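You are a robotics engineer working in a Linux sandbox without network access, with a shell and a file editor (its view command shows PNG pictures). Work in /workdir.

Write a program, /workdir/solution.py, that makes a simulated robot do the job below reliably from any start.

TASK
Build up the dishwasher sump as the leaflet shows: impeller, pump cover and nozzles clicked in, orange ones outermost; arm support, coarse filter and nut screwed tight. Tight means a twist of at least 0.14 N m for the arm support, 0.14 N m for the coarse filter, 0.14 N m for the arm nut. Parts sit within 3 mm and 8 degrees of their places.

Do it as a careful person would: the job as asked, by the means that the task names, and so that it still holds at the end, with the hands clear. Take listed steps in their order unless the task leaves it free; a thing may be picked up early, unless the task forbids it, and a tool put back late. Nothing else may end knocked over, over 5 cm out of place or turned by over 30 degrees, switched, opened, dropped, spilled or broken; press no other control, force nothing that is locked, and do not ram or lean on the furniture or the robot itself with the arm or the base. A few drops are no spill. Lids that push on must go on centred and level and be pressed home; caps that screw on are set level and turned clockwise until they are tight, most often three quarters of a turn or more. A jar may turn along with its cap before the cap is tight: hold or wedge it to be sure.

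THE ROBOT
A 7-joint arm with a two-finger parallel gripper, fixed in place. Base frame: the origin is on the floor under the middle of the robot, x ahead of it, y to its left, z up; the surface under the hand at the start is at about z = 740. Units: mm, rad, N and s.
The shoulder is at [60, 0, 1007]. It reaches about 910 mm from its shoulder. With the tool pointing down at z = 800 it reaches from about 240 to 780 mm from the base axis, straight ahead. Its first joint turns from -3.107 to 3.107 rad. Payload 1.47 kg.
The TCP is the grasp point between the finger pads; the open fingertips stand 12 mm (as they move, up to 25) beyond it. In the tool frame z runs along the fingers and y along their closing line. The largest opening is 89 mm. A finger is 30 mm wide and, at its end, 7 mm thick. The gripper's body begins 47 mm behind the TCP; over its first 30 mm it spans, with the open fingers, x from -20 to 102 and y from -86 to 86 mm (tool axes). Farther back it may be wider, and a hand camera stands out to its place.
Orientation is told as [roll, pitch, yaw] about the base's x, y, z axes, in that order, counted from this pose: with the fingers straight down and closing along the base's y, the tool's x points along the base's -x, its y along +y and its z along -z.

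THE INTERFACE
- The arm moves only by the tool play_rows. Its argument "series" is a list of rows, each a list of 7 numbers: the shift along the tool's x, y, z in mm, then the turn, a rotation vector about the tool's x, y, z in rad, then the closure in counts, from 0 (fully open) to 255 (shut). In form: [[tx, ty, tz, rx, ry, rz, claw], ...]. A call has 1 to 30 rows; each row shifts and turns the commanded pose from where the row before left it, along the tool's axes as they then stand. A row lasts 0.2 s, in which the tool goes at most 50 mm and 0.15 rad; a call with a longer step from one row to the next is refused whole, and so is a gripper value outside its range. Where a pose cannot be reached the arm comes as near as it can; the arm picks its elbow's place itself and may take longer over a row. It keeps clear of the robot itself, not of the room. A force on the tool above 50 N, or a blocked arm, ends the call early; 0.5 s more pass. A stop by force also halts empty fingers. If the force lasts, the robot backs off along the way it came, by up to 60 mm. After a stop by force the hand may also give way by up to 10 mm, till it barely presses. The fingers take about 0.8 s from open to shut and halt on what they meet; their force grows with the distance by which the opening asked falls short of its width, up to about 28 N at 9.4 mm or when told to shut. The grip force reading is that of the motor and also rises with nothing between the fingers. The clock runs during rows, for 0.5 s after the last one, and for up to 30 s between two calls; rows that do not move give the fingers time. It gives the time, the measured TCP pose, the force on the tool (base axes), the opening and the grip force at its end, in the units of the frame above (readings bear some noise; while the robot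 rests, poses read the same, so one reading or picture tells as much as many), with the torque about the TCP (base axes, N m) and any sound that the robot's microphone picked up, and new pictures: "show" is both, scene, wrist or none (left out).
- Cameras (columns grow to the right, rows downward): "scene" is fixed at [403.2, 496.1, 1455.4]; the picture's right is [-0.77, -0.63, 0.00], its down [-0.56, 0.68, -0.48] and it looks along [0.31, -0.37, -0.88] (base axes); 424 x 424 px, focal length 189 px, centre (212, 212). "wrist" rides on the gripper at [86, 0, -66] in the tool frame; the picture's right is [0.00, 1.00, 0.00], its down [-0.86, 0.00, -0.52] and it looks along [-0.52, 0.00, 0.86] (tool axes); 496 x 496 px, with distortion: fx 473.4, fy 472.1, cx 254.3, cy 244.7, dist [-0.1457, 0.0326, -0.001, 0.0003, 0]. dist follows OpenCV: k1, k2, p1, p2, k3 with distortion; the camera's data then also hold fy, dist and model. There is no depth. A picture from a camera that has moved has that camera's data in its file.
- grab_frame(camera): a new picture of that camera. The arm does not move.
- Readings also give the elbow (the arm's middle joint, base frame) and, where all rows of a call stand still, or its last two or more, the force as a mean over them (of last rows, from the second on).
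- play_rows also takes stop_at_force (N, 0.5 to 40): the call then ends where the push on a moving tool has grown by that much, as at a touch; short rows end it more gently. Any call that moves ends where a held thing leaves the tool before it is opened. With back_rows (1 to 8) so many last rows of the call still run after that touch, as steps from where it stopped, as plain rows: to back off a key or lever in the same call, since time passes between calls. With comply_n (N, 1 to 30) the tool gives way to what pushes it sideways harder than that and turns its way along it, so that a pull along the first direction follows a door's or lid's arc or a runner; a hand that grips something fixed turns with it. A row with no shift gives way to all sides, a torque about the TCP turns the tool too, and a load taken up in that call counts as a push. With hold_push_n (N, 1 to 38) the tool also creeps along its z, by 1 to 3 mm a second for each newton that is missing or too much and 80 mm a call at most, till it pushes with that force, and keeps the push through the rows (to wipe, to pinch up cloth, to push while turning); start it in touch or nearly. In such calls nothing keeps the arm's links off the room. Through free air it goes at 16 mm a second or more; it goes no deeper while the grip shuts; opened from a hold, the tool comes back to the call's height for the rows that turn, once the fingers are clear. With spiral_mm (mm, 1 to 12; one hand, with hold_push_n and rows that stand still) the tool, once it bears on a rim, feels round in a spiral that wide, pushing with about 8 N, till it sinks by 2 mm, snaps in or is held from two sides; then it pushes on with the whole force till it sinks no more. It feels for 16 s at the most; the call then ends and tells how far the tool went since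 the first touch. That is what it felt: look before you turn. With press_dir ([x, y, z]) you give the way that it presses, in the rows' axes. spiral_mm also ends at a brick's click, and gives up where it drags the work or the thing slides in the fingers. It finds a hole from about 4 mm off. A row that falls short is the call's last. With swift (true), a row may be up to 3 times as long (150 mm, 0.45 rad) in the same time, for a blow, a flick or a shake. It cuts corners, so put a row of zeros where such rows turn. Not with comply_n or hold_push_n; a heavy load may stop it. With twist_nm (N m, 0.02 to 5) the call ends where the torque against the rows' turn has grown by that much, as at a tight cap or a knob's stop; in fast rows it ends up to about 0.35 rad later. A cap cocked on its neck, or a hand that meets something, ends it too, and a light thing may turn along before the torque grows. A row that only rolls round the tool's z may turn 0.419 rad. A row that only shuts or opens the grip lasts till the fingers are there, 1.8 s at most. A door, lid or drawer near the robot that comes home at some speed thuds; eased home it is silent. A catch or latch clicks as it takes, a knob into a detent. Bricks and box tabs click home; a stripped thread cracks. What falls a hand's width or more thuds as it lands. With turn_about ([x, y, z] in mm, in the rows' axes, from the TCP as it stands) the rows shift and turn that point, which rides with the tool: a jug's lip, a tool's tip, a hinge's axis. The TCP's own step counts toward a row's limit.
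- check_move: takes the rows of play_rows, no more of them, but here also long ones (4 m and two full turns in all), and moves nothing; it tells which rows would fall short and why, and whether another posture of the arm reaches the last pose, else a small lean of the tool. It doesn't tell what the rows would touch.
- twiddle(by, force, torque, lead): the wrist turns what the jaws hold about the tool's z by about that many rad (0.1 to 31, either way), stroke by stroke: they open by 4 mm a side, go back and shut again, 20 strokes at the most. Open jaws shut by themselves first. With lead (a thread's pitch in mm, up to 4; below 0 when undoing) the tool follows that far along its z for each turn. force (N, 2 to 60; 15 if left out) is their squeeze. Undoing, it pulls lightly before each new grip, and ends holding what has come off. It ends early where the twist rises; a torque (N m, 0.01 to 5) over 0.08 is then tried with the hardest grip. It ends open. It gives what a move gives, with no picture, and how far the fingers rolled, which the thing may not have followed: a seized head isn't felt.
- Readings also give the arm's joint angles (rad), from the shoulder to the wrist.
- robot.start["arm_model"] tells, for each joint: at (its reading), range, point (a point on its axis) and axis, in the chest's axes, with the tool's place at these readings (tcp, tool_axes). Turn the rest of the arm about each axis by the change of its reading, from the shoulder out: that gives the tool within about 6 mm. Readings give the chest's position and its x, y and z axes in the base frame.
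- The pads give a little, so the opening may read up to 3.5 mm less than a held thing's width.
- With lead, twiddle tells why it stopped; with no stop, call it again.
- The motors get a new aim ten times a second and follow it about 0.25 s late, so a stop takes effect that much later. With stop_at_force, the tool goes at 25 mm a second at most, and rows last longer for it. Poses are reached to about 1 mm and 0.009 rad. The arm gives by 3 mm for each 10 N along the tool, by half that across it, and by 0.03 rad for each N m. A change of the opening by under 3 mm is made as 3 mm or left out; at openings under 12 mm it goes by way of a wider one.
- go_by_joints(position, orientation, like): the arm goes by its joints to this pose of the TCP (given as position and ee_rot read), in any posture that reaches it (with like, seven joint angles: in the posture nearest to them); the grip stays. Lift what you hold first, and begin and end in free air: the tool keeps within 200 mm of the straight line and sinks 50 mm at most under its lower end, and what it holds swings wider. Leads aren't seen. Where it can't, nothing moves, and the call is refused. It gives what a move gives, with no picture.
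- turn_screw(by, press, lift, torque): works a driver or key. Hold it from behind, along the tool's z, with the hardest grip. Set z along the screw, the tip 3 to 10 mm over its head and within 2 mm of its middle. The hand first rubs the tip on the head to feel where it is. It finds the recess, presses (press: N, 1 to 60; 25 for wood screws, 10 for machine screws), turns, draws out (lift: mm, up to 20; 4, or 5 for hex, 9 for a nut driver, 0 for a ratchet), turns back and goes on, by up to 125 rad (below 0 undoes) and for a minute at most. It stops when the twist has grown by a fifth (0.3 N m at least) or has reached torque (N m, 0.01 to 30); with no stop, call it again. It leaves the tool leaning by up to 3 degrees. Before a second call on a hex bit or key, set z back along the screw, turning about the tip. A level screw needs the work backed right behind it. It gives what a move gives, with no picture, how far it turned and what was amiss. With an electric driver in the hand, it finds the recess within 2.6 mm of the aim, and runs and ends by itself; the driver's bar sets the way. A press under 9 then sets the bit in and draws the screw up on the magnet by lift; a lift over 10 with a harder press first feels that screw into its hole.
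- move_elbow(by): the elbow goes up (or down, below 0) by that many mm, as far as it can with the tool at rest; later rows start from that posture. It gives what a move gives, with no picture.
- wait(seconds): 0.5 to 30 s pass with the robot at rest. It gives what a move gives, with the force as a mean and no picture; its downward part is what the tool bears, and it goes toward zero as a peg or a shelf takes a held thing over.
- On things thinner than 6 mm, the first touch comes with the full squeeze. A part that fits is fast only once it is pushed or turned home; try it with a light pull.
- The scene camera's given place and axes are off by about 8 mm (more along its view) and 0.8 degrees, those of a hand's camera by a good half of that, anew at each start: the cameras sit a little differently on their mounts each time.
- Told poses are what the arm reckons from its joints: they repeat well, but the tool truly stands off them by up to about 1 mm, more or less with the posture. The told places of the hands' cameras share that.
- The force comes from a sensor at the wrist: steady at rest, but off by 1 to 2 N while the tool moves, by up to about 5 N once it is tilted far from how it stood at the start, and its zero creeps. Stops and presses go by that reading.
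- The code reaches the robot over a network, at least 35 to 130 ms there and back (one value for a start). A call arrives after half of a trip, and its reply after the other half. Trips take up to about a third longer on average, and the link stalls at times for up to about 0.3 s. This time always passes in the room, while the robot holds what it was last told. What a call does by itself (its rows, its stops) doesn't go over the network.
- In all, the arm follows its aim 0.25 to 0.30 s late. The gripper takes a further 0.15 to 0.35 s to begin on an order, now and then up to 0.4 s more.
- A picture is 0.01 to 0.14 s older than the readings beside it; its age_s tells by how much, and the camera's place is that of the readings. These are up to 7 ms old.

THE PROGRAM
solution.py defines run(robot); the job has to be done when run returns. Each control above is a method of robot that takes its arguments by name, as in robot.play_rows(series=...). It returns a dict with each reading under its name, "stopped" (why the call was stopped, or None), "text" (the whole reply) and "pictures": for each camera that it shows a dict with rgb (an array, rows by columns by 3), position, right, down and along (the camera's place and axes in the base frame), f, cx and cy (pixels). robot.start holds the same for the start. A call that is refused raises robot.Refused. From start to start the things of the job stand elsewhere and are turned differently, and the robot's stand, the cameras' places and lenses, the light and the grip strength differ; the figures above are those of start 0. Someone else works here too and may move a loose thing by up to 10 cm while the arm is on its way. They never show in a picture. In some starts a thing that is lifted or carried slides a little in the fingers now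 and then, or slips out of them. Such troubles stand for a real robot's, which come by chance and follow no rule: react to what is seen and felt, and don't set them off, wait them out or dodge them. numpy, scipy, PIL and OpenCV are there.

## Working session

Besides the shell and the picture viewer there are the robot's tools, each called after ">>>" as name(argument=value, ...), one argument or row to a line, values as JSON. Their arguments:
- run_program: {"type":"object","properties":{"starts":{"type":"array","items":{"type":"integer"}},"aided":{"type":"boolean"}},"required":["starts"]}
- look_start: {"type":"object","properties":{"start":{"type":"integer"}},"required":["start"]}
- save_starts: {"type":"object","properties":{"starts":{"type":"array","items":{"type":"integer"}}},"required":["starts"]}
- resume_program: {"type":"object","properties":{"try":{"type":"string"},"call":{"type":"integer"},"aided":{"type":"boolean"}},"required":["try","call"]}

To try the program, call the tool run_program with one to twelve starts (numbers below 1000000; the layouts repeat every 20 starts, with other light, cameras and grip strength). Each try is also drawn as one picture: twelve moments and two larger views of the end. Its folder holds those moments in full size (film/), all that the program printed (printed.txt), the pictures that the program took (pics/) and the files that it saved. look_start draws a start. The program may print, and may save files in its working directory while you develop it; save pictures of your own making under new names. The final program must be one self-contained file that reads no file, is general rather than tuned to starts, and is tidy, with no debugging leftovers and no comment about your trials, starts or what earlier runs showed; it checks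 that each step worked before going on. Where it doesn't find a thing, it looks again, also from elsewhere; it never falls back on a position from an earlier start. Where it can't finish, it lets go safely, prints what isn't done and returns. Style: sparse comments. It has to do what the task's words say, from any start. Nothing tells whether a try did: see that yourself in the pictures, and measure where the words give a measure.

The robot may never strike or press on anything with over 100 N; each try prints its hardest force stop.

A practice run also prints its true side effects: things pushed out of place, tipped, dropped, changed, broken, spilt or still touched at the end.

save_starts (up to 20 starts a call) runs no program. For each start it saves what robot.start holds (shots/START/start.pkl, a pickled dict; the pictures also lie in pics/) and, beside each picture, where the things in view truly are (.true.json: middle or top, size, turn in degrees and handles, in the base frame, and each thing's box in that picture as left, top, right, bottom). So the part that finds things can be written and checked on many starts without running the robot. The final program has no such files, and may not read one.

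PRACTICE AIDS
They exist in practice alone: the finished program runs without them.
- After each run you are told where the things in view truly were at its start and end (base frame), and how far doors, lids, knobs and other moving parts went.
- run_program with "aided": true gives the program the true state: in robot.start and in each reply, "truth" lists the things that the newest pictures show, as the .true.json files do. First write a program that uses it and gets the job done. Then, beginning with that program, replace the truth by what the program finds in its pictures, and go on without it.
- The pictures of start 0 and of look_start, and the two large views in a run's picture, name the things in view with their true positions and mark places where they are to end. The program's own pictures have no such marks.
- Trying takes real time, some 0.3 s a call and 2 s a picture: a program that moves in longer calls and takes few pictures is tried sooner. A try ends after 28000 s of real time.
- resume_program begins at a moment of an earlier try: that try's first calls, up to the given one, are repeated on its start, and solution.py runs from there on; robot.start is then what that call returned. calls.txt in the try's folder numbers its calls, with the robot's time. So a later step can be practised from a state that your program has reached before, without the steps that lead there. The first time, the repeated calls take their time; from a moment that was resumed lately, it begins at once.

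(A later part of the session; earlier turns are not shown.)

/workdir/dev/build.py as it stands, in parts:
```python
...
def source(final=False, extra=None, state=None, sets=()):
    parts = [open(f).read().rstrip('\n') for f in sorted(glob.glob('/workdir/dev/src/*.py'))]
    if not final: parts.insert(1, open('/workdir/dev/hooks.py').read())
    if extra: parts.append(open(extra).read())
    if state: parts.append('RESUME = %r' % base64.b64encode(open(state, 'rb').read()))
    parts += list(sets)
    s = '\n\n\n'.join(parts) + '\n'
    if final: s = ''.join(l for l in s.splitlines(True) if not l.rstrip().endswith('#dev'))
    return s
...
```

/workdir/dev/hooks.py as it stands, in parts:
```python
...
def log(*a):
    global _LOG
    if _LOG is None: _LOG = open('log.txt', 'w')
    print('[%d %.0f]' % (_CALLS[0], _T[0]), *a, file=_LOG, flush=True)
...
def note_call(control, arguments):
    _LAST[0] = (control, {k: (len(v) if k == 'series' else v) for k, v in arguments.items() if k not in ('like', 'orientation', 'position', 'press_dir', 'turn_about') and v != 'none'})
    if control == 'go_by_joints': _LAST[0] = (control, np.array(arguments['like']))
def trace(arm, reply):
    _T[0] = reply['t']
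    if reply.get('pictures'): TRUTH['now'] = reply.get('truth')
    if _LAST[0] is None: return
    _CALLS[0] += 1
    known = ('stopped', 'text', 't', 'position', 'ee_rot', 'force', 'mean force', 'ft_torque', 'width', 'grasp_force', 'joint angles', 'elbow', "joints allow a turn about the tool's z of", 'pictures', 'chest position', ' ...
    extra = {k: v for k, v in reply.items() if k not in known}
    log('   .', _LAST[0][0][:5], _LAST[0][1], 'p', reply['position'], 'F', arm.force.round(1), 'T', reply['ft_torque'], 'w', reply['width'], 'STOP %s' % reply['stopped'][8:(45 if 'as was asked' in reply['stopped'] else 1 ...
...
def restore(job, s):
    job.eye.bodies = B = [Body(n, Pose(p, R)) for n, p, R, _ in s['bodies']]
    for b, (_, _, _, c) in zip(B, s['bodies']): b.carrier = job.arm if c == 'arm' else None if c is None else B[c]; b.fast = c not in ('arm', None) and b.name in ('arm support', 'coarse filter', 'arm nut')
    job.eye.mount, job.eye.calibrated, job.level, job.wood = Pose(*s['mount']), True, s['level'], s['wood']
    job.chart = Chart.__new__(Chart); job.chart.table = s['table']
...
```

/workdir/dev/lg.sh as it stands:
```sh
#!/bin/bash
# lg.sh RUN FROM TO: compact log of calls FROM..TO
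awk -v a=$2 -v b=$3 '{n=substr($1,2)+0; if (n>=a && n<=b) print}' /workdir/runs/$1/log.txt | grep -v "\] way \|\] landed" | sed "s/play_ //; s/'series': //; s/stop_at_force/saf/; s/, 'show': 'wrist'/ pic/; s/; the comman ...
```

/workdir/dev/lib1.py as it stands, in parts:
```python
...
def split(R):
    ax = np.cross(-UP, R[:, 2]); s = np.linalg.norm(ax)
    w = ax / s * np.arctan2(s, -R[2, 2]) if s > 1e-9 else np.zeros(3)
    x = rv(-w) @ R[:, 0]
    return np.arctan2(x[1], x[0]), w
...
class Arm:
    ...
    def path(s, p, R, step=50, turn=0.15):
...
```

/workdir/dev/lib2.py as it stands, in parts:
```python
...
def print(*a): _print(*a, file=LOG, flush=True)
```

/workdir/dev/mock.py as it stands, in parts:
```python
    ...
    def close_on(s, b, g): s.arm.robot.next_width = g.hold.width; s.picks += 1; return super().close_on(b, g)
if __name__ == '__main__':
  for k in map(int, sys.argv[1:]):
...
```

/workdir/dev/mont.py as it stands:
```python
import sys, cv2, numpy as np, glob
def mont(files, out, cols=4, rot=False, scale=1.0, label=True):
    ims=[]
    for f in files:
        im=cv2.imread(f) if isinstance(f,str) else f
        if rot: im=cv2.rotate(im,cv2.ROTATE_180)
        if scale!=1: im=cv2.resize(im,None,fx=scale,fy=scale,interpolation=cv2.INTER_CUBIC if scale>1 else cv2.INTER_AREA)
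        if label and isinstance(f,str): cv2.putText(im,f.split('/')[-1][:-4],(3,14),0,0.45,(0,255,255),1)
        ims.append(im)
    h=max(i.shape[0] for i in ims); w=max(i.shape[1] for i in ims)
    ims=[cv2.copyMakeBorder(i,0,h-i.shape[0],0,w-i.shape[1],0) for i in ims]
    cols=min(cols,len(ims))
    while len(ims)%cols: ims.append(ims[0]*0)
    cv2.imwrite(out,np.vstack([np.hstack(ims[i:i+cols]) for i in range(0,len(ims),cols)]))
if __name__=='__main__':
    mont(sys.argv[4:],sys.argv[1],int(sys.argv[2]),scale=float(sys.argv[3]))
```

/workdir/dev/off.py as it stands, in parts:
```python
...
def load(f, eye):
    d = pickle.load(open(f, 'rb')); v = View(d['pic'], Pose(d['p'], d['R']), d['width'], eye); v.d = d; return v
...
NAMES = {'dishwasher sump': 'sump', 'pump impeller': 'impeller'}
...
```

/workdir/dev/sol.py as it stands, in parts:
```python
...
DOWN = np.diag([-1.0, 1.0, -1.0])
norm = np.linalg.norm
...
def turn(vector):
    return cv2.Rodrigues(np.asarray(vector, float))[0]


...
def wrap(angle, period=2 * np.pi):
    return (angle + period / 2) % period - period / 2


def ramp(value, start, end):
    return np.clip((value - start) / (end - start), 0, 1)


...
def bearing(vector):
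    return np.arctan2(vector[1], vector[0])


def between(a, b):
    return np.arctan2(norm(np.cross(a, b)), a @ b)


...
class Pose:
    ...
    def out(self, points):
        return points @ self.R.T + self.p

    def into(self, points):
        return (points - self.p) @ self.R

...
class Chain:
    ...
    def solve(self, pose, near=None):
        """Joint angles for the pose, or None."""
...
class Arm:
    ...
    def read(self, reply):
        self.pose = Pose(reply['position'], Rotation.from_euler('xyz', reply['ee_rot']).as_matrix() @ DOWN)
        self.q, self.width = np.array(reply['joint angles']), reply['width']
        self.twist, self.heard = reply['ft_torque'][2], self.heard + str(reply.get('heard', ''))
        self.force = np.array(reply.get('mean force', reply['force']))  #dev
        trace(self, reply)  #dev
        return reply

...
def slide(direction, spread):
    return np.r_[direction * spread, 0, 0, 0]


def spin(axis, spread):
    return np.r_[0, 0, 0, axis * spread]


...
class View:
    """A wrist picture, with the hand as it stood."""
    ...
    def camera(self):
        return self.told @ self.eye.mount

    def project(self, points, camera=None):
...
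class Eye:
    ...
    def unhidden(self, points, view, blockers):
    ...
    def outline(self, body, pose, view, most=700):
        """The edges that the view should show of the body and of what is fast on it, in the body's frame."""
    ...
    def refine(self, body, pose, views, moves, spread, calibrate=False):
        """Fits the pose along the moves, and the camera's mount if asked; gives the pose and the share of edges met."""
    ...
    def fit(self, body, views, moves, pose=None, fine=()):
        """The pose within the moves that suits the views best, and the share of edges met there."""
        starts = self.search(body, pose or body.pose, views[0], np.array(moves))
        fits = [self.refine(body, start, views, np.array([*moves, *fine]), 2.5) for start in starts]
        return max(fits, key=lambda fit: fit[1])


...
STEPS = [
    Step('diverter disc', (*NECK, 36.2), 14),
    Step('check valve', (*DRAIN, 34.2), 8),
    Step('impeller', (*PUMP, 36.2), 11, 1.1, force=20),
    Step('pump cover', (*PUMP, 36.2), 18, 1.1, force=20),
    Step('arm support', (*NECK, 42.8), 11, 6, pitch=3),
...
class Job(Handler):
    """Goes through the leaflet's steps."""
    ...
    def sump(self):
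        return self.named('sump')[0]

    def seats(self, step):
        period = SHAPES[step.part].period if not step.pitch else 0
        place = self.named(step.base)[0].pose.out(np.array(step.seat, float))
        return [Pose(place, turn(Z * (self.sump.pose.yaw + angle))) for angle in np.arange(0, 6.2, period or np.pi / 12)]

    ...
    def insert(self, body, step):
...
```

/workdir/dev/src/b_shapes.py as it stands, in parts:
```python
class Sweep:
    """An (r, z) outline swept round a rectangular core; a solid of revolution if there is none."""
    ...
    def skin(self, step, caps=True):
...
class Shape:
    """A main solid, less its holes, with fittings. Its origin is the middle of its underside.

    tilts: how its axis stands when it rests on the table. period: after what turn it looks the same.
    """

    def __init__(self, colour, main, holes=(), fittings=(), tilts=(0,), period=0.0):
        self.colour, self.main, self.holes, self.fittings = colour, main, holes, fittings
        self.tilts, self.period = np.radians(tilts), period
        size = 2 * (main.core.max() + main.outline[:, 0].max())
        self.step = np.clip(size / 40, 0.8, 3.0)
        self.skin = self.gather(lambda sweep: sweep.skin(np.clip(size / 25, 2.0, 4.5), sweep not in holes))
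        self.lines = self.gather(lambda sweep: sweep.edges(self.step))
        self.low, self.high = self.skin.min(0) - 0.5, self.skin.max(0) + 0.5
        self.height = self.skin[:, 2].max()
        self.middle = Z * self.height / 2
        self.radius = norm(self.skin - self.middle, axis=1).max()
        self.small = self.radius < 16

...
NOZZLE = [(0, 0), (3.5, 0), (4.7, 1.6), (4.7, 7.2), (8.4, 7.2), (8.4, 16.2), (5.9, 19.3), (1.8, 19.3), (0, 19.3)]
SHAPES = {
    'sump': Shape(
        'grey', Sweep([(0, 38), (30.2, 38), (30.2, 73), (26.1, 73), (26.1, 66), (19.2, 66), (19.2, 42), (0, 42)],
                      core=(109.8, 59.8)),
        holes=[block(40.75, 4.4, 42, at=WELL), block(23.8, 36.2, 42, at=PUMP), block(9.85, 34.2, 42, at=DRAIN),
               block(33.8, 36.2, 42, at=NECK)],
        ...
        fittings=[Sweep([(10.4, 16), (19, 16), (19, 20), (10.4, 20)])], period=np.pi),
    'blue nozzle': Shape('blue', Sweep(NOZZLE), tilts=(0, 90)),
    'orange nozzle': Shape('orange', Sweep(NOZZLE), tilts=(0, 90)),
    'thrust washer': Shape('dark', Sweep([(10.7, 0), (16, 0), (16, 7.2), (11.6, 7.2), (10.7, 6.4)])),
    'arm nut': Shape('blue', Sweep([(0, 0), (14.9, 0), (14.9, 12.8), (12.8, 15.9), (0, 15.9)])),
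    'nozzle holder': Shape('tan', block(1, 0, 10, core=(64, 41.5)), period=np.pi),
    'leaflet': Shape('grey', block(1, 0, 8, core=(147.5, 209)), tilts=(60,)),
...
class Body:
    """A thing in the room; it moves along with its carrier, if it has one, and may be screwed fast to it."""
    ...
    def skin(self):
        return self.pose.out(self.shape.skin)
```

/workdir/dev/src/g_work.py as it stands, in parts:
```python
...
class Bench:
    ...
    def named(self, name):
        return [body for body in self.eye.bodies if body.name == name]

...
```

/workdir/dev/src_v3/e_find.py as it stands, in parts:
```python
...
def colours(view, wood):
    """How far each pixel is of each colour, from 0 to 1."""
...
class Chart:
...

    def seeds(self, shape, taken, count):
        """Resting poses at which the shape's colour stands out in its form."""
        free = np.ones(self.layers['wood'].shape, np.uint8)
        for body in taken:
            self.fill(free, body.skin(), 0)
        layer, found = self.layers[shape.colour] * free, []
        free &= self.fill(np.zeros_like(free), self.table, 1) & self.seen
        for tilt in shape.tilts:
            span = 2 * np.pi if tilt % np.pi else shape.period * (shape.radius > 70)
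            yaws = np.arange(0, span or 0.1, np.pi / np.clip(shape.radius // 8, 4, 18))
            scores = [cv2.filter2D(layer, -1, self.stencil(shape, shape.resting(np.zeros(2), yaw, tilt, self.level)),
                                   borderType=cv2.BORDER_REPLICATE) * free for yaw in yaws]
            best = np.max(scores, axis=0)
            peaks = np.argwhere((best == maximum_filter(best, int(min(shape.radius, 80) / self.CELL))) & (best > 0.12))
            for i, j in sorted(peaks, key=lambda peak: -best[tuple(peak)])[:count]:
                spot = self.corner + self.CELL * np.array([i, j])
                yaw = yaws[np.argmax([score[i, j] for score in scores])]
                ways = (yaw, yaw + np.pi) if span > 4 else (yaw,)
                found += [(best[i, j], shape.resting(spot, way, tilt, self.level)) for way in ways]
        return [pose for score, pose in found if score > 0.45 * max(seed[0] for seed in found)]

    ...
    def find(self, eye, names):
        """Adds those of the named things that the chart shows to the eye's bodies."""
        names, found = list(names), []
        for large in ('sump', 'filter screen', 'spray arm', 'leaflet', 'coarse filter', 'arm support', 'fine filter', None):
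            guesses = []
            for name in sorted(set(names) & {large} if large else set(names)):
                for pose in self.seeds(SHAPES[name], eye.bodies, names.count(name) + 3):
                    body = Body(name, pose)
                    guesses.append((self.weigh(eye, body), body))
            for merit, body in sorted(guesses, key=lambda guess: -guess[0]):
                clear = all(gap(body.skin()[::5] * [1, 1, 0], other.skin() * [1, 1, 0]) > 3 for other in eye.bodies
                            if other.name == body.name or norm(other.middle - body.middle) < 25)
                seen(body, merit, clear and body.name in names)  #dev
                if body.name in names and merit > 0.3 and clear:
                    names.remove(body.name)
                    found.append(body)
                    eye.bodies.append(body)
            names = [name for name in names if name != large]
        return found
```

>>> run_program(
  starts=[113,115,118,119],
  aided=true,
)

```text
start 113: the program ran to its end; ended at 475 s after 172 calls; force stops 0; side effects: none; picture: runs/025_start113/film.png
truly, at the start (base frame, mm): dishwasher sump middle [579.0, 207.0, 776.0], turned -90.0 degrees; diverter disc middle [584.0, -83.0, 748.0], turned -131.0 degrees; filter screen middle [584.0, 533.0, 748.0], turned -96.0 degrees; fine filter middle [740.0, -141.0, 783.0], turned 115.0 degrees; spray arm middle [366.0, 88.0, 750.0], turned -100.0 degrees; pump cover middle [352.0, -123.0, 752.0], turned -37.0 degrees; arm support middle [768.0, 33.0, 765.0], turned -113.0 degrees; coarse filter middle [467.0, -187.0, 774.0], turned -37.0 degrees; blue nozzle middle [426.0, 362.0, 749.0], turned -142.0 degrees; blue nozzle middle [404.0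, 291.0, 749.0], turned 104.0 degrees; nozzle holder middle [398.0, 465.0, 745.0], turned -90.0 degrees; sump leaflet middle [829.0, 357.0, 873.0], turned -90.0 degrees
truly, at the end (base frame, mm): dishwasher sump middle [579.0, 207.0, 776.0], turned -90.0 degrees; diverter disc middle [584.0, -83.0, 748.0], turned -131.0 degrees; filter screen middle [579.0, 207.0, 814.0], turned -90.0 degrees; fine filter middle [579.0, 277.0, 787.0], turned 157.0 degrees; bearing ring middle [579.0, 142.0, 851.0], turned 30.0 degrees; spray arm middle [522.0, 123.0, 822.0], turned -87.0 degrees; pump impeller middle [629.0, 27.0, 749.0], turned 163.0 degrees; pump cover middle [352.0, -123.0, 752.0], turned -37.0 degrees; arm support middle [579.0, 142.0, 839.0], turned 23.0 degrees; coarse filter middle [579.0, 277.0, 803.0], turned 148.0 degrees; orange nozzle middle [337.0, 339.0, 749.0], turned 82.0 degrees; blue nozzle middle [426.0, 362.0, 749.0], turned -142.0 degrees; blue nozzle middle [404.0, 291.0, 749.0], turned 104.0 degrees; sump leaflet middle [829.0, 357.0, 873.0], turned -90.0 degrees; nozzle holder middle [398.0, 465.0, 745.0], turned -90.0 degrees

start 115: the program ran to its end; ended at 496 s after 187 calls; force stops 0; side effects: none; picture: runs/025_start115/film.png
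truly, at the start (base frame, mm): dishwasher sump middle [665.0, 144.0, 776.0], turned -104.0 degrees; diverter disc middle [637.0, -63.0, 748.0], turned -92.0 degrees; filter screen middle [689.0, 487.0, 748.0], turned -84.0 degrees; fine filter middle [711.0, -298.0, 783.0], turned 142.0 degrees; bearing ring middle [425.0, 524.0, 745.0], turned -99.0 degrees; spray arm middle [485.0, 150.0, 750.0], turned -90.0 degrees; thrust washer middle [449.0, 584.0, 744.0], turned -15.0 degrees; pump impeller middle [461.0, -183.0, 749.0], turned -54.0 degrees; pump cover middle [467.0, -88.0, 752.0], turned 175.0 degrees; arm support middle [790.0, -118.0, 765.0], turned -53.0 degrees; coarse filter middle [600.0, -176.0, 774.0], turned -17.0 degrees; orange nozzle middle [485.0, 529.0, 749.0], turned -55.0 degrees; blue nozzle middle [431.0, 237.0, 749.0], turned -17.0 degrees; blue nozzle middle [417.0, 156.0, 749.0], turned 134.0 degrees; blue nozzle middle [528.0, 630.0, 749.0], turned -158.0 degrees; blue nozzle middle [540.0, 334.0, 749.0], turned -91.0 degrees
truly, at the end (base frame, mm): dishwasher sump middle [665.0, 144.0, 776.0], turned -104.0 degrees; diverter disc middle [637.0, -63.0, 748.0], turned -92.0 degrees; filter screen middle [664.0, 143.0, 814.0], turned -104.0 degrees; fine filter middle [681.0, 211.0, 787.0], turned 175.0 degrees; bearing ring middle [586.0, 172.0, 818.0], turned -62.0 degrees; spray arm middle [534.0, 86.0, 750.0], turned -95.0 degrees; pump impeller middle [461.0, -183.0, 749.0], turned -54.0 degrees; pump cover middle [467.0, -88.0, 752.0], turned 175.0 degrees; arm support middle [649.0, 81.0, 839.0], turned 63.0 degrees; coarse filter middle [682.0, 212.0, 803.0], turned -45.0 degrees; blue nozzle middle [417.0, 156.0,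 749.0], turned 134.0 degrees; blue nozzle middle [540.0, 334.0, 749.0], turned -91.0 degrees; nozzle holder middle [498.0, 415.0, 745.0], turned -90.0 degrees; sump leaflet middle [937.0, 300.0, 873.0], turned -97.0 degrees

start 118: the program ran to its end; ended at 429 s after 153 calls; force stops 0; side effects: none; picture: runs/025_start118/film.png
truly, at the start (base frame, mm): dishwasher sump middle [480.0, 24.0, 776.0], turned 91.0 degrees; diverter disc middle [486.0, -457.0, 748.0], turned 167.0 degrees; filter screen middle [527.0, 368.0, 748.0], turned -87.0 degrees; fine filter middle [626.0, -214.0, 783.0], turned 176.0 degrees; bearing ring middle [386.0, 421.0, 745.0], turned -76.0 degrees; spray arm middle [345.0, 50.0, 750.0], turned 89.0 degrees; pump impeller middle [381.0, -442.0, 749.0], turned -42.0 degrees; pump cover middle [325.0, -192.0, 752.0], turned -156.0 degrees; arm support middle [600.0, -362.0, 765.0], turned 129.0 degrees; coarse filter middle [451.0, -287.0, 774.0], turned -91.0 degrees; orange nozzle middle [324.0, 445.0, 749.0], turned 155.0 degrees; blue nozzle middle [628.0, 150.0, 749.0], turned 133.0 degrees; blue nozzle middle [518.0, 560.0, 749.0], turned 15.0 degrees; orange nozzle middle [406.0, 231.0, 749.0], turned 163.0 degrees; arm nut middle [336.0, 530.0, 748.0], turned -50.0 degrees; nozzle holder middle [348.0, 315.0, 745.0], turned -90.0 degrees
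truly, at the end (base frame, mm): dishwasher sump middle [480.0, 25.0, 776.0], turned 91.0 degrees; diverter disc middle [485.0, -458.0, 748.0], turned 167.0 degrees; filter screen middle [480.0, 26.0, 814.0], turned 91.0 degrees; fine filter middle [609.0, -127.0, 780.0], turned -128.0 degrees; spray arm middle [348.0, 64.0, 750.0], turned 89.0 degrees; pump impeller middle [381.0, -442.0, 749.0], turned -42.0 degrees; pump cover middle [325.0, -192.0, 752.0], turned -156.0 degrees; arm support middle [478.0, 90.0, 839.0], turned 38.0 degrees; coarse filter middle [481.0, -45.0, 803.0], turned 106.0 degrees; blue nozzle middle [280.0, 38.0, 749.0], turned -62.0 degrees; nozzle holder middle [348.0, 315.0, 745.0], turned -90.0 degrees; sump leaflet middle [770.0, 210.0, 873.0], turned -88.0 degrees

start 119: the program ran to its end; ended at 469 s after 171 calls; force stops 0; side effects: ds jet1 on the floor; picture: runs/025_start119/film.png
truly, at the start (base frame, mm): dishwasher sump middle [554.0, 34.0, 776.0], turned -89.0 degrees; diverter disc middle [301.0, -218.0, 748.0], turned -167.0 degrees; filter screen middle [553.0, 385.0, 748.0], turned -96.0 degrees; fine filter middle [677.0, -379.0, 783.0], turned 106.0 degrees; spray arm middle [349.0, 48.0, 750.0], turned -95.0 degrees; pump impeller middle [350.0, -339.0, 749.0], turned -46.0 degrees; pump cover middle [250.0, -101.0, 752.0], turned -125.0 degrees; arm support middle [425.0, -196.0, 765.0], turned -151.0 degrees; coarse filter middle [335.0, -486.0, 774.0], turned -75.0 degrees
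truly, at the end (base frame, mm): dishwasher sump middle [554.0, 33.0, 776.0], turned -90.0 degrees; diverter disc middle [301.0, -218.0, 748.0], turned -167.0 degrees; filter screen middle [554.0, 33.0, 814.0], turned -90.0 degrees; fine filter middle [264.0, 86.0, 779.0], turned 96.0 degrees; bearing ring middle [555.0, -32.0, 851.0], turned -51.0 degrees; spray arm middle [480.0, -17.0, 828.0], turned 81.0 degrees; pump impeller middle [350.0, -339.0, 749.0], turned -46.0 degrees; pump cover middle [250.0, -101.0, 752.0], turned -125.0 degrees; arm support middle [554.0, -32.0, 839.0], turned -5.0 degrees; coarse filter middle [553.0, 103.0, 803.0], turned 135.0 degrees; blue nozzle middle [282.0, 35.0, 749.0], turned -112.0 degrees; sump leaflet middle [790.0, 238.0, 873.0], turned -88.0 degrees; nozzle holder middle [348.0, 315.0, 745.0], turned -90.0 degrees
```

```bash
cd /workdir && grep -h "DROP\|TROUBLE" runs/025_start*/log.txt | cut -c1-150
```

```text
[99 298] DROP fine filter hover from [-70.03   1.25  85.9 ] to [-70.34  -0.21  48.44] tilt 0 seat (-70, 0, 4.4) 
[128 371] DROP coarse filter hover from [-70.16   0.79  96.62] to [-70.42   1.05  64.44] tilt 0 seat (-70, 0, 8) thud
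[156 436] DROP bearing ring hover from [ 65.4   -0.39 163.06] to [ 64.91   1.05 112.44] tilt 0 seat (65, 0, 106) thud
[172 475] DROP spray arm travel from [ 65.11   0.32 181.5 ] to [ 83.8  -55.98  83.44] tilt 1 seat (65, 0, 116) thudthud
[125 341] DROP fine filter hover from [-71.04   1.88  87.12] to [-68.48  -0.78  46.08] tilt 0 seat (-70, 0, 4.4) 
[155 417] DROP coarse filter hover from [-70.48  -0.56  97.87] to [-69.47  -0.19  62.08] tilt 0 seat (-70, 0, 8) 
[171 458] DROP bearing ring travel from [ 65.77  -0.09 180.6 ] to [ -7.54 -83.75  77.08] tilt 168 seat (65, 0, 106) 
[187 496] DROP spray arm travel from [ 65.07  -0.48 182.41] to [  88.44 -113.53    9.08] tilt 180 seat (65, 0, 116) thud
[97 284] DROP fine filter travel from [-69.41  -0.42 105.6 ] to [-154.35 -125.96   39.45] tilt 90 seat (-70, 0, 4.4) 
[129 368] DROP coarse filter travel from [-69.24   1.47 116.3 ] to [-69.76   0.34  62.45] tilt 0 seat (-70, 0, 8) 
[146 411] DROP bearing ring hover from [ 64.76  -0.52 162.63] to [ 65.3    0.63 110.45] tilt 0 seat (65, 0, 106) 
[153 429] TROUBLE the fingers did not close on the spray arm
[108 302] DROP fine filter travel from [-69.65   0.55 146.  ] to [ -58.4  -138.38   50.21] tilt 167 seat (-70, 0, 4.4) thud
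[136 373] DROP coarse filter travel from [-69.63   0.99 116.2 ] to [-70.48  -0.3   63.21] tilt 0 seat (-70, 0, 8) thudthud
[155 424] DROP bearing ring hover from [ 65.32  -0.21 162.87] to [ 64.61  -0.24 111.21] tilt 0 seat (65, 0, 106) thudthud
[171 469] DROP spray arm travel from [ 64.59   0.06 180.5 ] to [ 49.08 -74.13  88.21] tilt 164 seat (65, 0, 116) thudthudthud, thud
```

```bash
cd /workdir && dev/lg.sh 025_start118 146 153 200; python3 - <<'E'
import sys; sys.path.insert(0,'/workdir/dev')
import cv2, glob, pickle
from mont import mont
ims=[]
for f,k in [('024_start106/d02',0),('024_start110/d02',1),('024_start111/d04',2),('024_start112/d03',1),('025_start115/d08',1),('025_start119/d09',2)]:
    d=pickle.load(open('runs/'+f+'.pkl','rb'))
    ims+=[d['views'][k]['pic']['rgb'][...,::-1].copy()]
mont(ims,'/workdir/tmp/m.png',3)
E
```

```text
[146 411] . {4 pic} p [420.6, 117.4, 1023.3] F [-0.2 0.3 0.1] T [0.03, 0.02, 0.0] w 88.7 
[146 411] DROP bearing ring hover from [ 64.76 -0.52 162.63] to [ 65.3 0.63 110.45] tilt 0 seat (65, 0, 106) 
[146 411] === STEP 9 spray arm after call 146 cpu 53
[146 411] route spray arm [344.79 50.19 750.55] Hold(width=38, low=16.8, high=20, across=None) 0.0 5.185960710802993 None
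[147 413] . {1} p [420.7, 117.2, 1023.2] F [ 0.2 -0.1 0.2] T [0.04, -0.01, 0.0] w 52.0 
[148 420] . {29 pic} p [345.3, 49.5, 825.8] F [ 0.7 0.3 -0.4] T [0.02, 0.01, 0.0] w 52.0 
[148 420] measure #32 spray arm share 0.74 tool [ 0.17 -0.16 -0. ] rot [ 0. -0. 0.16] ERR [-0.37 0.03 0.55] tilt 0.0/0.0 yaw 88.8/89.0
[149 421] . {1} p [345.1, 50.0, 812.2] F [0.2 0.1 0.7] T [0.01, 0.01, -0.01] w 52.0 
[150 423] . {6, 'saf': 9} p [345.0, 49.9, 781.0] F [0.2 0. 0.1] T [0.03, 0.0, -0.01] w 52.0 
[151 425] . {1} p [346.8, 50.3, 784.4] F [-0.8 -0.3 6.1] T [-0.01, 0.17, 0.0] w 0.0 
[152 427] . {1} p [347.0, 50.5, 784.3] F [ 0. -0.2 0.7] T [0.02, 0.0, -0.02] w 52.4 
[153 429] . {4} p [344.6, 49.6, 825.9] F [-0.2 -0.1 0.3] T [-0.01, 0.0, -0.02] w 52.4 
[153 429] TROUBLE the fingers did not close on the spray arm
```

View /workdir/tmp/m.png

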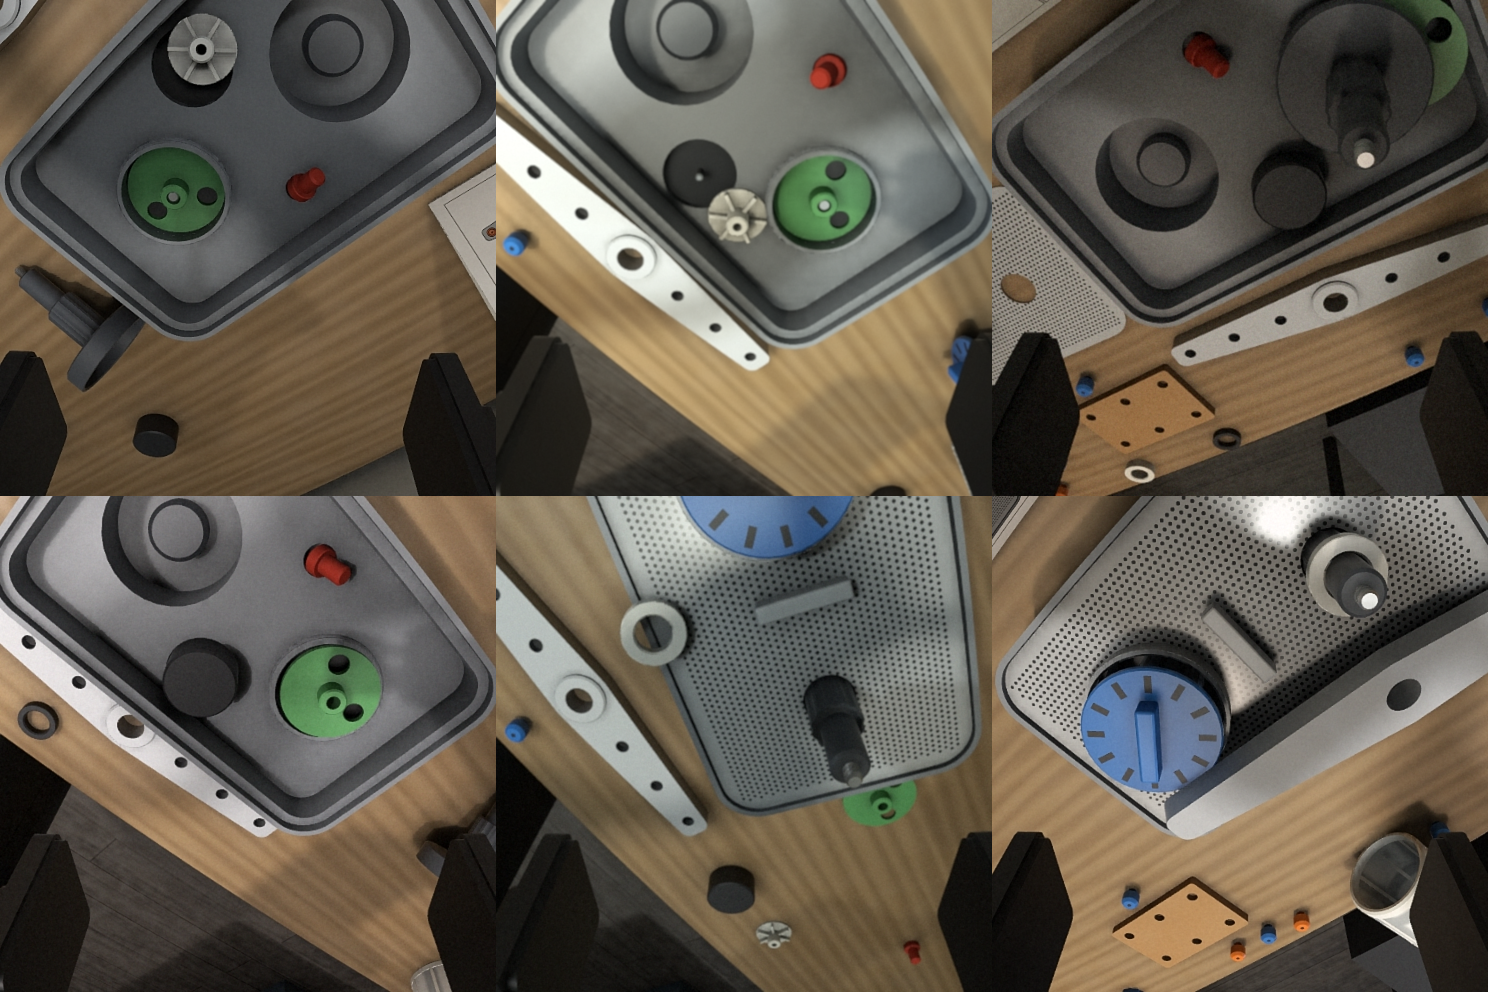

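```bash
cd /workdir/dev && python3 - <<'E'
p='src/b_shapes.py'; s=open(p).read()
s=s.replace("""    'blue nozzle': Shape('blue', Sweep(NOZZLE), tilts=(0, 90)),
    'orange nozzle': Shape('orange', Sweep(NOZZLE), tilts=(0, 90)),""","""    'blue nozzle': Shape('blue', Sweep(NOZZLE), tilts=(0, 90, 57, 130, 180)),
    'orange nozzle': Shape('orange', Sweep(NOZZLE), tilts=(0, 90, 57, 130, 180)),""")
s=s.replace("""    'arm nut': Shape('blue', Sweep([(0, 0), (14.9, 0), (14.9, 12.8), (12.8, 15.9), (0, 15.9)])),""",
"""    'arm nut': Shape(
        'blue', Sweep([(0, 12), (4.3, 12), (4.3, 0), (14.9, 0), (14.9, 12.8), (12.8, 15.9), (0, 15.9)]), tilts=(0, 90, 180)),""")
s=s.replace("self.small = self.radius < 16","self.small = self.radius < 17.5")
s=s.replace("tilts: how its axis stands when it rests on the table.","tilts: how its axis can stand when it rests, the usual ways first.")
open(p,'w').write(s)
p='src/e_find.py'; s=open(p).read()
s=s.replace("""    def seeds(self, shape, taken, count):""","""    def seeds(self, shape, tilts, taken, count):""").replace("        for tilt in shape.tilts:\n            span","        for tilt in tilts:\n            span")
s=s.replace("""        names, found = list(names), []
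""","""        names, found, kinds = list(names), [], 2 if len(names) > 1 else None
""").replace("self.seeds(SHAPES[name], eye.bodies, names.count(name) + 3)","self.seeds(SHAPES[name], SHAPES[name].tilts[:kinds], eye.bodies, names.count(name) + 3)")
s+='''

class Scan:
    """Finds a part that has fallen on to the sump or beside it, at any height and tilt."""
    CELL = 4.0
    MOVES = np.array([slide(X, 6), slide(Y, 6), slide(Z, 6), spin(X, 0.3), spin(Y, 0.3)])

    def __init__(self, eye, views, wood, name):
        self.eye, self.views, self.wood = eye, views, wood
        self.body = Body(name, Pose())

    def blobs(self, view, distance):
        """Where a patch of the part's size and colour stands out that no known body accounts for."""
        shape = self.body.shape
        size = int(1.2 * shape.radius * view.focal[0] / distance) | 1
        painted = colours(view, self.wood)
        layer = painted[shape.colour]
        if shape.colour in ('white', 'dark'):
            light = cv2.medianBlur(view.rgb, 7).mean(2).astype(np.float32) + 6
            contrast = np.log(light / cv2.blur(light, (3 * size, 3 * size)))
            layer = painted['grey'] * ramp(contrast if shape.colour == 'white' else -contrast, 0.05, 0.45)
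        known = np.zeros(layer.shape, np.uint8)
        for other in self.eye.bodies:
            if other.shape.colour == shape.colour:
                points = other.skin()
                points = points[self.eye.unhidden(points, view, [(b.shape, b.pose) for b in self.eye.bodies])]
                known[tuple(view.project(points).astype(int).T[::-1])] = 1
        layer = layer * (1 - cv2.morphologyEx(known, cv2.MORPH_CLOSE, np.ones((11, 11))))
        return cv2.GaussianBlur(layer, (0, 0), size / 3) - 0.5 * cv2.GaussianBlur(layer, (0, 0), size)

    def spots(self, sump):
        """The points round the sump on which such patches of several views agree."""
        grid = np.mgrid[-260:260:self.CELL, -210:210:self.CELL, 6:170:self.CELL].transpose(1, 2, 3, 0)
        points = sump.pose.out(grid.reshape(len(grid), -1, 3))
        votes = [cv2.remap(self.blobs(view, norm(view.camera.p - sump.middle)), view.project(points).astype(np.float32),
                           None, cv2.INTER_LINEAR) for view in self.views]
        score = np.sqrt(np.sort(np.maximum(votes, 0), axis=0)[-4:]).sum(0).reshape(grid.shape[:3])
        peaks = np.flatnonzero((score == maximum_filter(score, 5)) & (score > 0.8))
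        return points.reshape(-1, 3)[peaks[np.argsort(-score.ravel()[peaks])][:5]]

    def attitudes(self, middle):
        shape = self.body.shape
        for tilt in np.radians(range(0, 181 if len(shape.tilts) > 1 else 31, 30)):
            for yaw in np.linspace(0, 2 * np.pi, max(1, round(10 * np.sin(tilt))), endpoint=False):
                R = turn(Z * yaw) @ turn(Y * tilt) @ turn(Z * -yaw)
                yield Pose(middle - R @ shape.middle, R)

    def best_views(self, pose):
        return sorted(self.views, key=lambda view: -len(self.eye.outline(self.body, pose, view)))

    def polish(self, pose, views):
        """Fits all that is free about the pose; gives it and the share of edges met."""
        shape = self.body.shape
        moves = [*self.MOVES[:3], spin(pose.R[:, 0], 0.3), spin(pose.R[:, 1], 0.3)]
        if shape.period:
            pose, _ = self.eye.fit(self.body, views[:2], [spin(pose.axis, shape.period / 2)], pose, moves[:3])
            moves.append(spin(pose.axis, 0.1))
        pose, share = self.eye.refine(self.body, pose, views, np.array(moves), 2.5)
        shown = sum(len(self.eye.outline(self.body, pose, view, 60)) for view in views)
        return pose, share * ramp(shown, 30, 110)

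    def find(self, sump, seat, travel):
        """The likeliest pose, on the way to the seat or elsewhere, and the share of edges met there."""
        views = self.best_views(seat + Z * travel / 2)
        moves = [slide(Z, travel / 2 + 3), slide(X, 6), slide(Y, 6)]
        starts = [[self.eye.fit(self.body, [view], moves, seat + Z * travel / 2)[0] for view in views[:3]] + [seat]]
        if self.body.shape.radius < 40:
            starts += [list(self.attitudes(spot)) for spot in self.spots(sump)]
        fits = []
        for poses in starts:
            views = self.best_views(poses[0])[:4]
            rough = [self.eye.refine(self.body, pose, views[:3], self.MOVES[:3], 4) for pose in poses]
            fits += [self.polish(pose, views) for pose, _ in sorted(rough, key=lambda fit: -fit[1])[:4]]
        scanned(self, fits)  #dev
        return max(fits, key=lambda fit: fit[1])
'''
open(p,'w').write(s)
open('hooks.py','a').write('''def scanned(scan, fits): scan.fits = fits
''')
E
cat > t43.py <<'E'
from off import *
import sys
files = sorted(glob.glob('/workdir/runs/02[3-9]*/d[0-9]*.pkl'))
if len(sys.argv) > 2: files = [f for f in files if any(a in f for a in sys.argv[2:])]
else: files = files[int(sys.argv[1])::2]
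def load_drop(f):
    d = pickle.load(open(f, 'rb')); s = d['state']; r = _Rob0(); v0 = d['views'][0]
    r.start = {**s['start'], 't': 0, 'position': v0['p'], 'ee_rot': Rotation.from_matrix(v0['R'] @ DOWN).as_euler('xyz'), 'joint angles': np.zeros(7), 'width': 88.8, 'force': [0, 0, 0], 'ft_torque': [0, 0, 0]}
    job = Job(r); job.start = s['start']; restore(job, s); job.done = s['done']; job.arm.q = job.chain.solve(job.arm.pose)
    views = [View(v['pic'], Pose(v['p'], v['R']), v['width'], job.eye) for v in d['views']]
    c = [t for v in d['views'] for t in v['truth'] or [] if NAMES.get(t['name'], t['name']) == d['name'] and not any(norm(b.middle - t['centre']) < 5 for b in job.named(d['name']))]
    return job, views, d, c[0] if c else None
class _Rob0:
    class Refused(Exception): pass
if __name__ == '__main__':
  for f in files:
    job, views, d, t = load_drop(f); step = STEPS[job.done]
    if step.base == 'spray arm': step = step._replace(seat=(-abs(step.seat[0]), 0, 9))
    for b in job.named('spray arm'):
        if b.carrier and b.pose.p[2] > 850 and job.done > 9:
            b.pose = job.eye.fit(b, views[:2], [spin(Z, 0.8), spin(b.pose.R[:, 1], 0.05)])[0]
    seat = min(job.seats(step), key=lambda p: abs(wrap(p.yaw - bearing(d['last'][1][:, 0]))))
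    t0 = time.time(); scan = Scan(job.eye, views, job.wood, d['name'])
    pose, share = scan.find(job.sump, seat, step.travel); m = pose.out(scan.body.shape.middle)
    ok = t and norm(m - t['centre']) < 3.5
    others = [s for p, s in scan.fits if not t or norm(p.out(scan.body.shape.middle) - t['centre']) > 8]
    print(f.split('/')[-2][9:], d['name'][:12].ljust(12), 'OK ' if ok else '-- ', '%.2f' % share, 'false %.2f' % max(others, default=0), 'tilt %3.0f/%3s' % (np.degrees(between(pose.axis, Z)), t and t['tilt']), 'err', (m - t['centre']).round(1) if t else '', 'at', job.sump.pose.into(np.array(t['centre'])).round() if t else '', '%.0fs' % (time.time() - t0), flush=True)
E
export OMP_NUM_THREADS=1 OPENBLAS_NUM_THREADS=1
(python3 t43.py 0 > ../tmp/tA.txt 2>&1 & python3 t43.py 1 > ../tmp/tB.txt 2>&1; wait); sort -k2,3 ../tmp/tA.txt ../tmp/tB.txt
```

```text
100 arm nut      --  0.40 false 0.40 tilt 155/  2 err [-4.1  3.2 -8.7] at [-60.   7. 138.] 18s
102 arm nut      --  0.29 false 0.29 tilt   2/  3 err [  88.3 -119.4   17.8] at [-83.   7. 134.] 17s
103 arm nut      OK  0.57 false 0.45 tilt 179/180 err [0.4 0.  0.9] at [110.  -7. 141.] 17s
106 arm support  OK  0.73 false 0.00 tilt   0/  0 err [0.3 0.2 0.1] at [ 65.  -0. 105.] 2s
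110 arm support  OK  0.66 false 0.00 tilt   0/  0 err [-0.9  0.1 -0.4] at [ 65.   1. 105.] 1s
111 arm support  --  0.38 false 0.28 tilt   0/  9 err [-1.3 -6.2  3. ] at [ 58.  -3. 112.] 2s
113 bearing ring OK  0.67 false 0.62 tilt   2/  0 err [-1.  -0.3 -1.5] at [ 65.   1. 112.] 3s
115 bearing ring --  0.29 false 0.29 tilt   0/168 err [ 63.7 -90.7  29.8] at [ -8. -84.  77.] 4s
118 bearing ring OK  0.60 false 0.27 tilt   1/  0 err [-0.1 -0.5  0.2] at [ 65.   1. 110.] 4s
119 bearing ring OK  0.71 false 0.18 tilt   1/  0 err [-0.3 -0.5  0.1] at [ 65.  -0. 111.] 4s
100 blue nozzle  --  0.36 false 0.36 tilt 151/ 90 err [0.3 5.  6.5] at [129. -43.  78.] 16s
100 blue nozzle  OK  0.81 false 0.23 tilt   0/  0 err [-0.9 -0.1 -1.6] at [-42. -10. 143.] 17s
102 blue nozzle  --  0.22 false 0.22 tilt  90/180 err [136.  244.9 110.6] at [  29. -248.    9.] 15s
102 blue nozzle  --  0.37 false 0.37 tilt  27/ 90 err [-69.1 133.5   2.2] at [126. -66.  78.] 16s
102 blue nozzle  OK  0.42 false 0.24 tilt   3/ 90 err [ 3.  -1.8  0. ] at [-29. -38.  78.] 16s
102 blue nozzle  OK  0.50 false 0.30 tilt  91/ 90 err [ 1.2  0.4 -0.3] at [ 27.   5. 141.] 14s
103 blue nozzle  --  0.22 false 0.22 tilt  92/ 90 err [100.2 143.6 117.8] at [-191.  124.    9.] 15s
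103 blue nozzle  --  0.24 false 0.24 tilt  60/ 90 err [ 170.5 -131.8   83.4] at [ 80. 200.   9.] 16s
103 blue nozzle  --  0.57 false 0.57 tilt 113/None err  at  15s
103 blue nozzle  OK  0.56 false 0.27 tilt  31/ 58 err [ 1.8 -1.2 -0.9] at [-47. 149.   9.] 15s
106 check valve  --  0.45 false 0.45 tilt 156/ 55 err [  2.4  -4.3 -12.6] at [-7. 51. 48.] 17s
110 check valve  OK  0.66 false 0.52 tilt  24/ 27 err [-0.8  0.1 -0.1] at [-1. 50. 48.] 17s
111 check valve  --  0.50 false 0.50 tilt 151/ 55 err [  4.3   1.  -12.3] at [ 4. 45. 48.] 11s
112 check valve  OK  0.61 false 0.44 tilt  49/ 44 err [1.1 0.3 0.1] at [ 6. 53. 48.] 17s
113 coarse filte OK  0.71 false 0.00 tilt   1/  0 err [-0.9 -0.3 -2.2] at [-70.   1.  64.] 1s
115 coarse filte OK  0.65 false 0.00 tilt   0/  0 err [0.1 0.2 0.7] at [-69.  -0.  62.] 1s
118 coarse filte OK  0.65 false 0.00 tilt   1/  0 err [ 0.  -0.1 -0.3] at [-70.   0.  62.] 1s
119 coarse filte OK  0.69 false 0.00 tilt   0/  0 err [ 0.2 -0.5 -0.7] at [-70.  -0.  63.] 1s
106 diverter dis OK  0.84 false 0.35 tilt   0/  0 err [-0.5  0.   0.4] at [64.  1. 44.] 10s
110 diverter dis OK  0.76 false 0.24 tilt   2/  0 err [-1.  -0.2  0.9] at [64.  1. 44.] 7s
111 diverter dis --  0.32 false 0.32 tilt   6/ 21 err [10.3 32.  -5.5] at [97. -8. 63.] 8s
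112 diverter dis OK  0.84 false 0.10 tilt   0/  0 err [ 0.5  0.1 -0.1] at [66.  2. 58.] 5s
113 fine filter  OK  0.77 false 0.00 tilt   0/  0 err [-0.4 -0.8 -2. ] at [-70.  -0.  48.] 1s
115 fine filter  OK  0.67 false 0.00 tilt   1/  0 err [ 0.4  1.2 -0.4] at [-68.  -1.  46.] 1s
118 fine filter  --  0.44 false 0.44 tilt   1/ 90 err [-126.8   82.4   -1.1] at [-154. -126.   39.] 1s
119 fine filter  --  0.39 false 0.39 tilt   1/167 err [137.9  12.4  -5.1] at [ -58. -138.   50.] 1s
106 impeller     --  0.26 false 0.26 tilt   3/ 10 err [ -3.9 -13.6 -10.2] at [-13. -54.  54.] 7s
110 impeller     OK  0.43 false 0.23 tilt  17/  0 err [ 1.2  1.2 -2.8] at [ 38. -49.  51.] 7s
111 impeller     OK  0.75 false 0.26 tilt   0/  0 err [0.3 0.7 0.4] at [  1. -50.  46.] 7s
112 impeller     OK  0.72 false 0.19 tilt   0/  0 err [0.4 0.4 0.4] at [  1. -50.  46.] 4s
100 orange nozzl --  0.24 false 0.24 tilt  30/ 90 err [-115.4  -10.5   -2.7] at [ 19. -97.  10.] 7s
100 orange nozzl --  0.27 false 0.27 tilt  30/ 90 err [-165.5 -177.7   -1.3] at [-146.  -40.   10.] 7s
102 orange nozzl --  0.61 false 0.61 tilt 155/None err  at  11s
102 orange nozzl OK  0.58 false 0.37 tilt   4/ 90 err [ 1.6  1.4 -2.4] at [-130. -155.    9.] 13s
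103 orange nozzl OK  0.64 false 0.24 tilt  73/ 74 err [ 0.1 -0.3 -0.7] at [-76.   0. 139.] 15s
103 orange nozzl OK  0.73 false 0.17 tilt 179/180 err [ 0.2  0.7 -0.2] at [-121.  -56.   78.] 14s
111 pump cover   OK  0.84 false 0.49 tilt   1/  0 err [ 0.1  0.5 -0.6] at [  1. -50.  50.] 4s
112 pump cover   OK  0.84 false 0.46 tilt   0/  0 err [0.5 0.8 0.5] at [  1. -50.  50.] 4s
113 spray arm    --  0.16 false 0.16 tilt   0/  1 err [56.2 19.  41.9] at [ 84. -56.  83.] 1s
115 spray arm    --  0.11 false 0.11 tilt   1/180 err [115.8  -4.6 117.1] at [  88. -114.    9.] 2s
119 spray arm    --  0.13 false 0.13 tilt   0/164 err [ 74.3 -15.3  37.6] at [ 49. -74.  88.] 2s
100 thrust washe OK  0.68 false 0.13 tilt   2/  0 err [-0.5 -0.2 -0.9] at [ 64.  -0. 141.] 7s
102 thrust washe OK  0.75 false 0.13 tilt   3/  0 err [1.1 0.6 0.4] at [ 66.  -1. 140.] 7s
103 thrust washe OK  0.69 false 0.27 tilt   3/  0 err [-0.1  0.4 -0.3] at [ 65.   0. 140.] 7s
```

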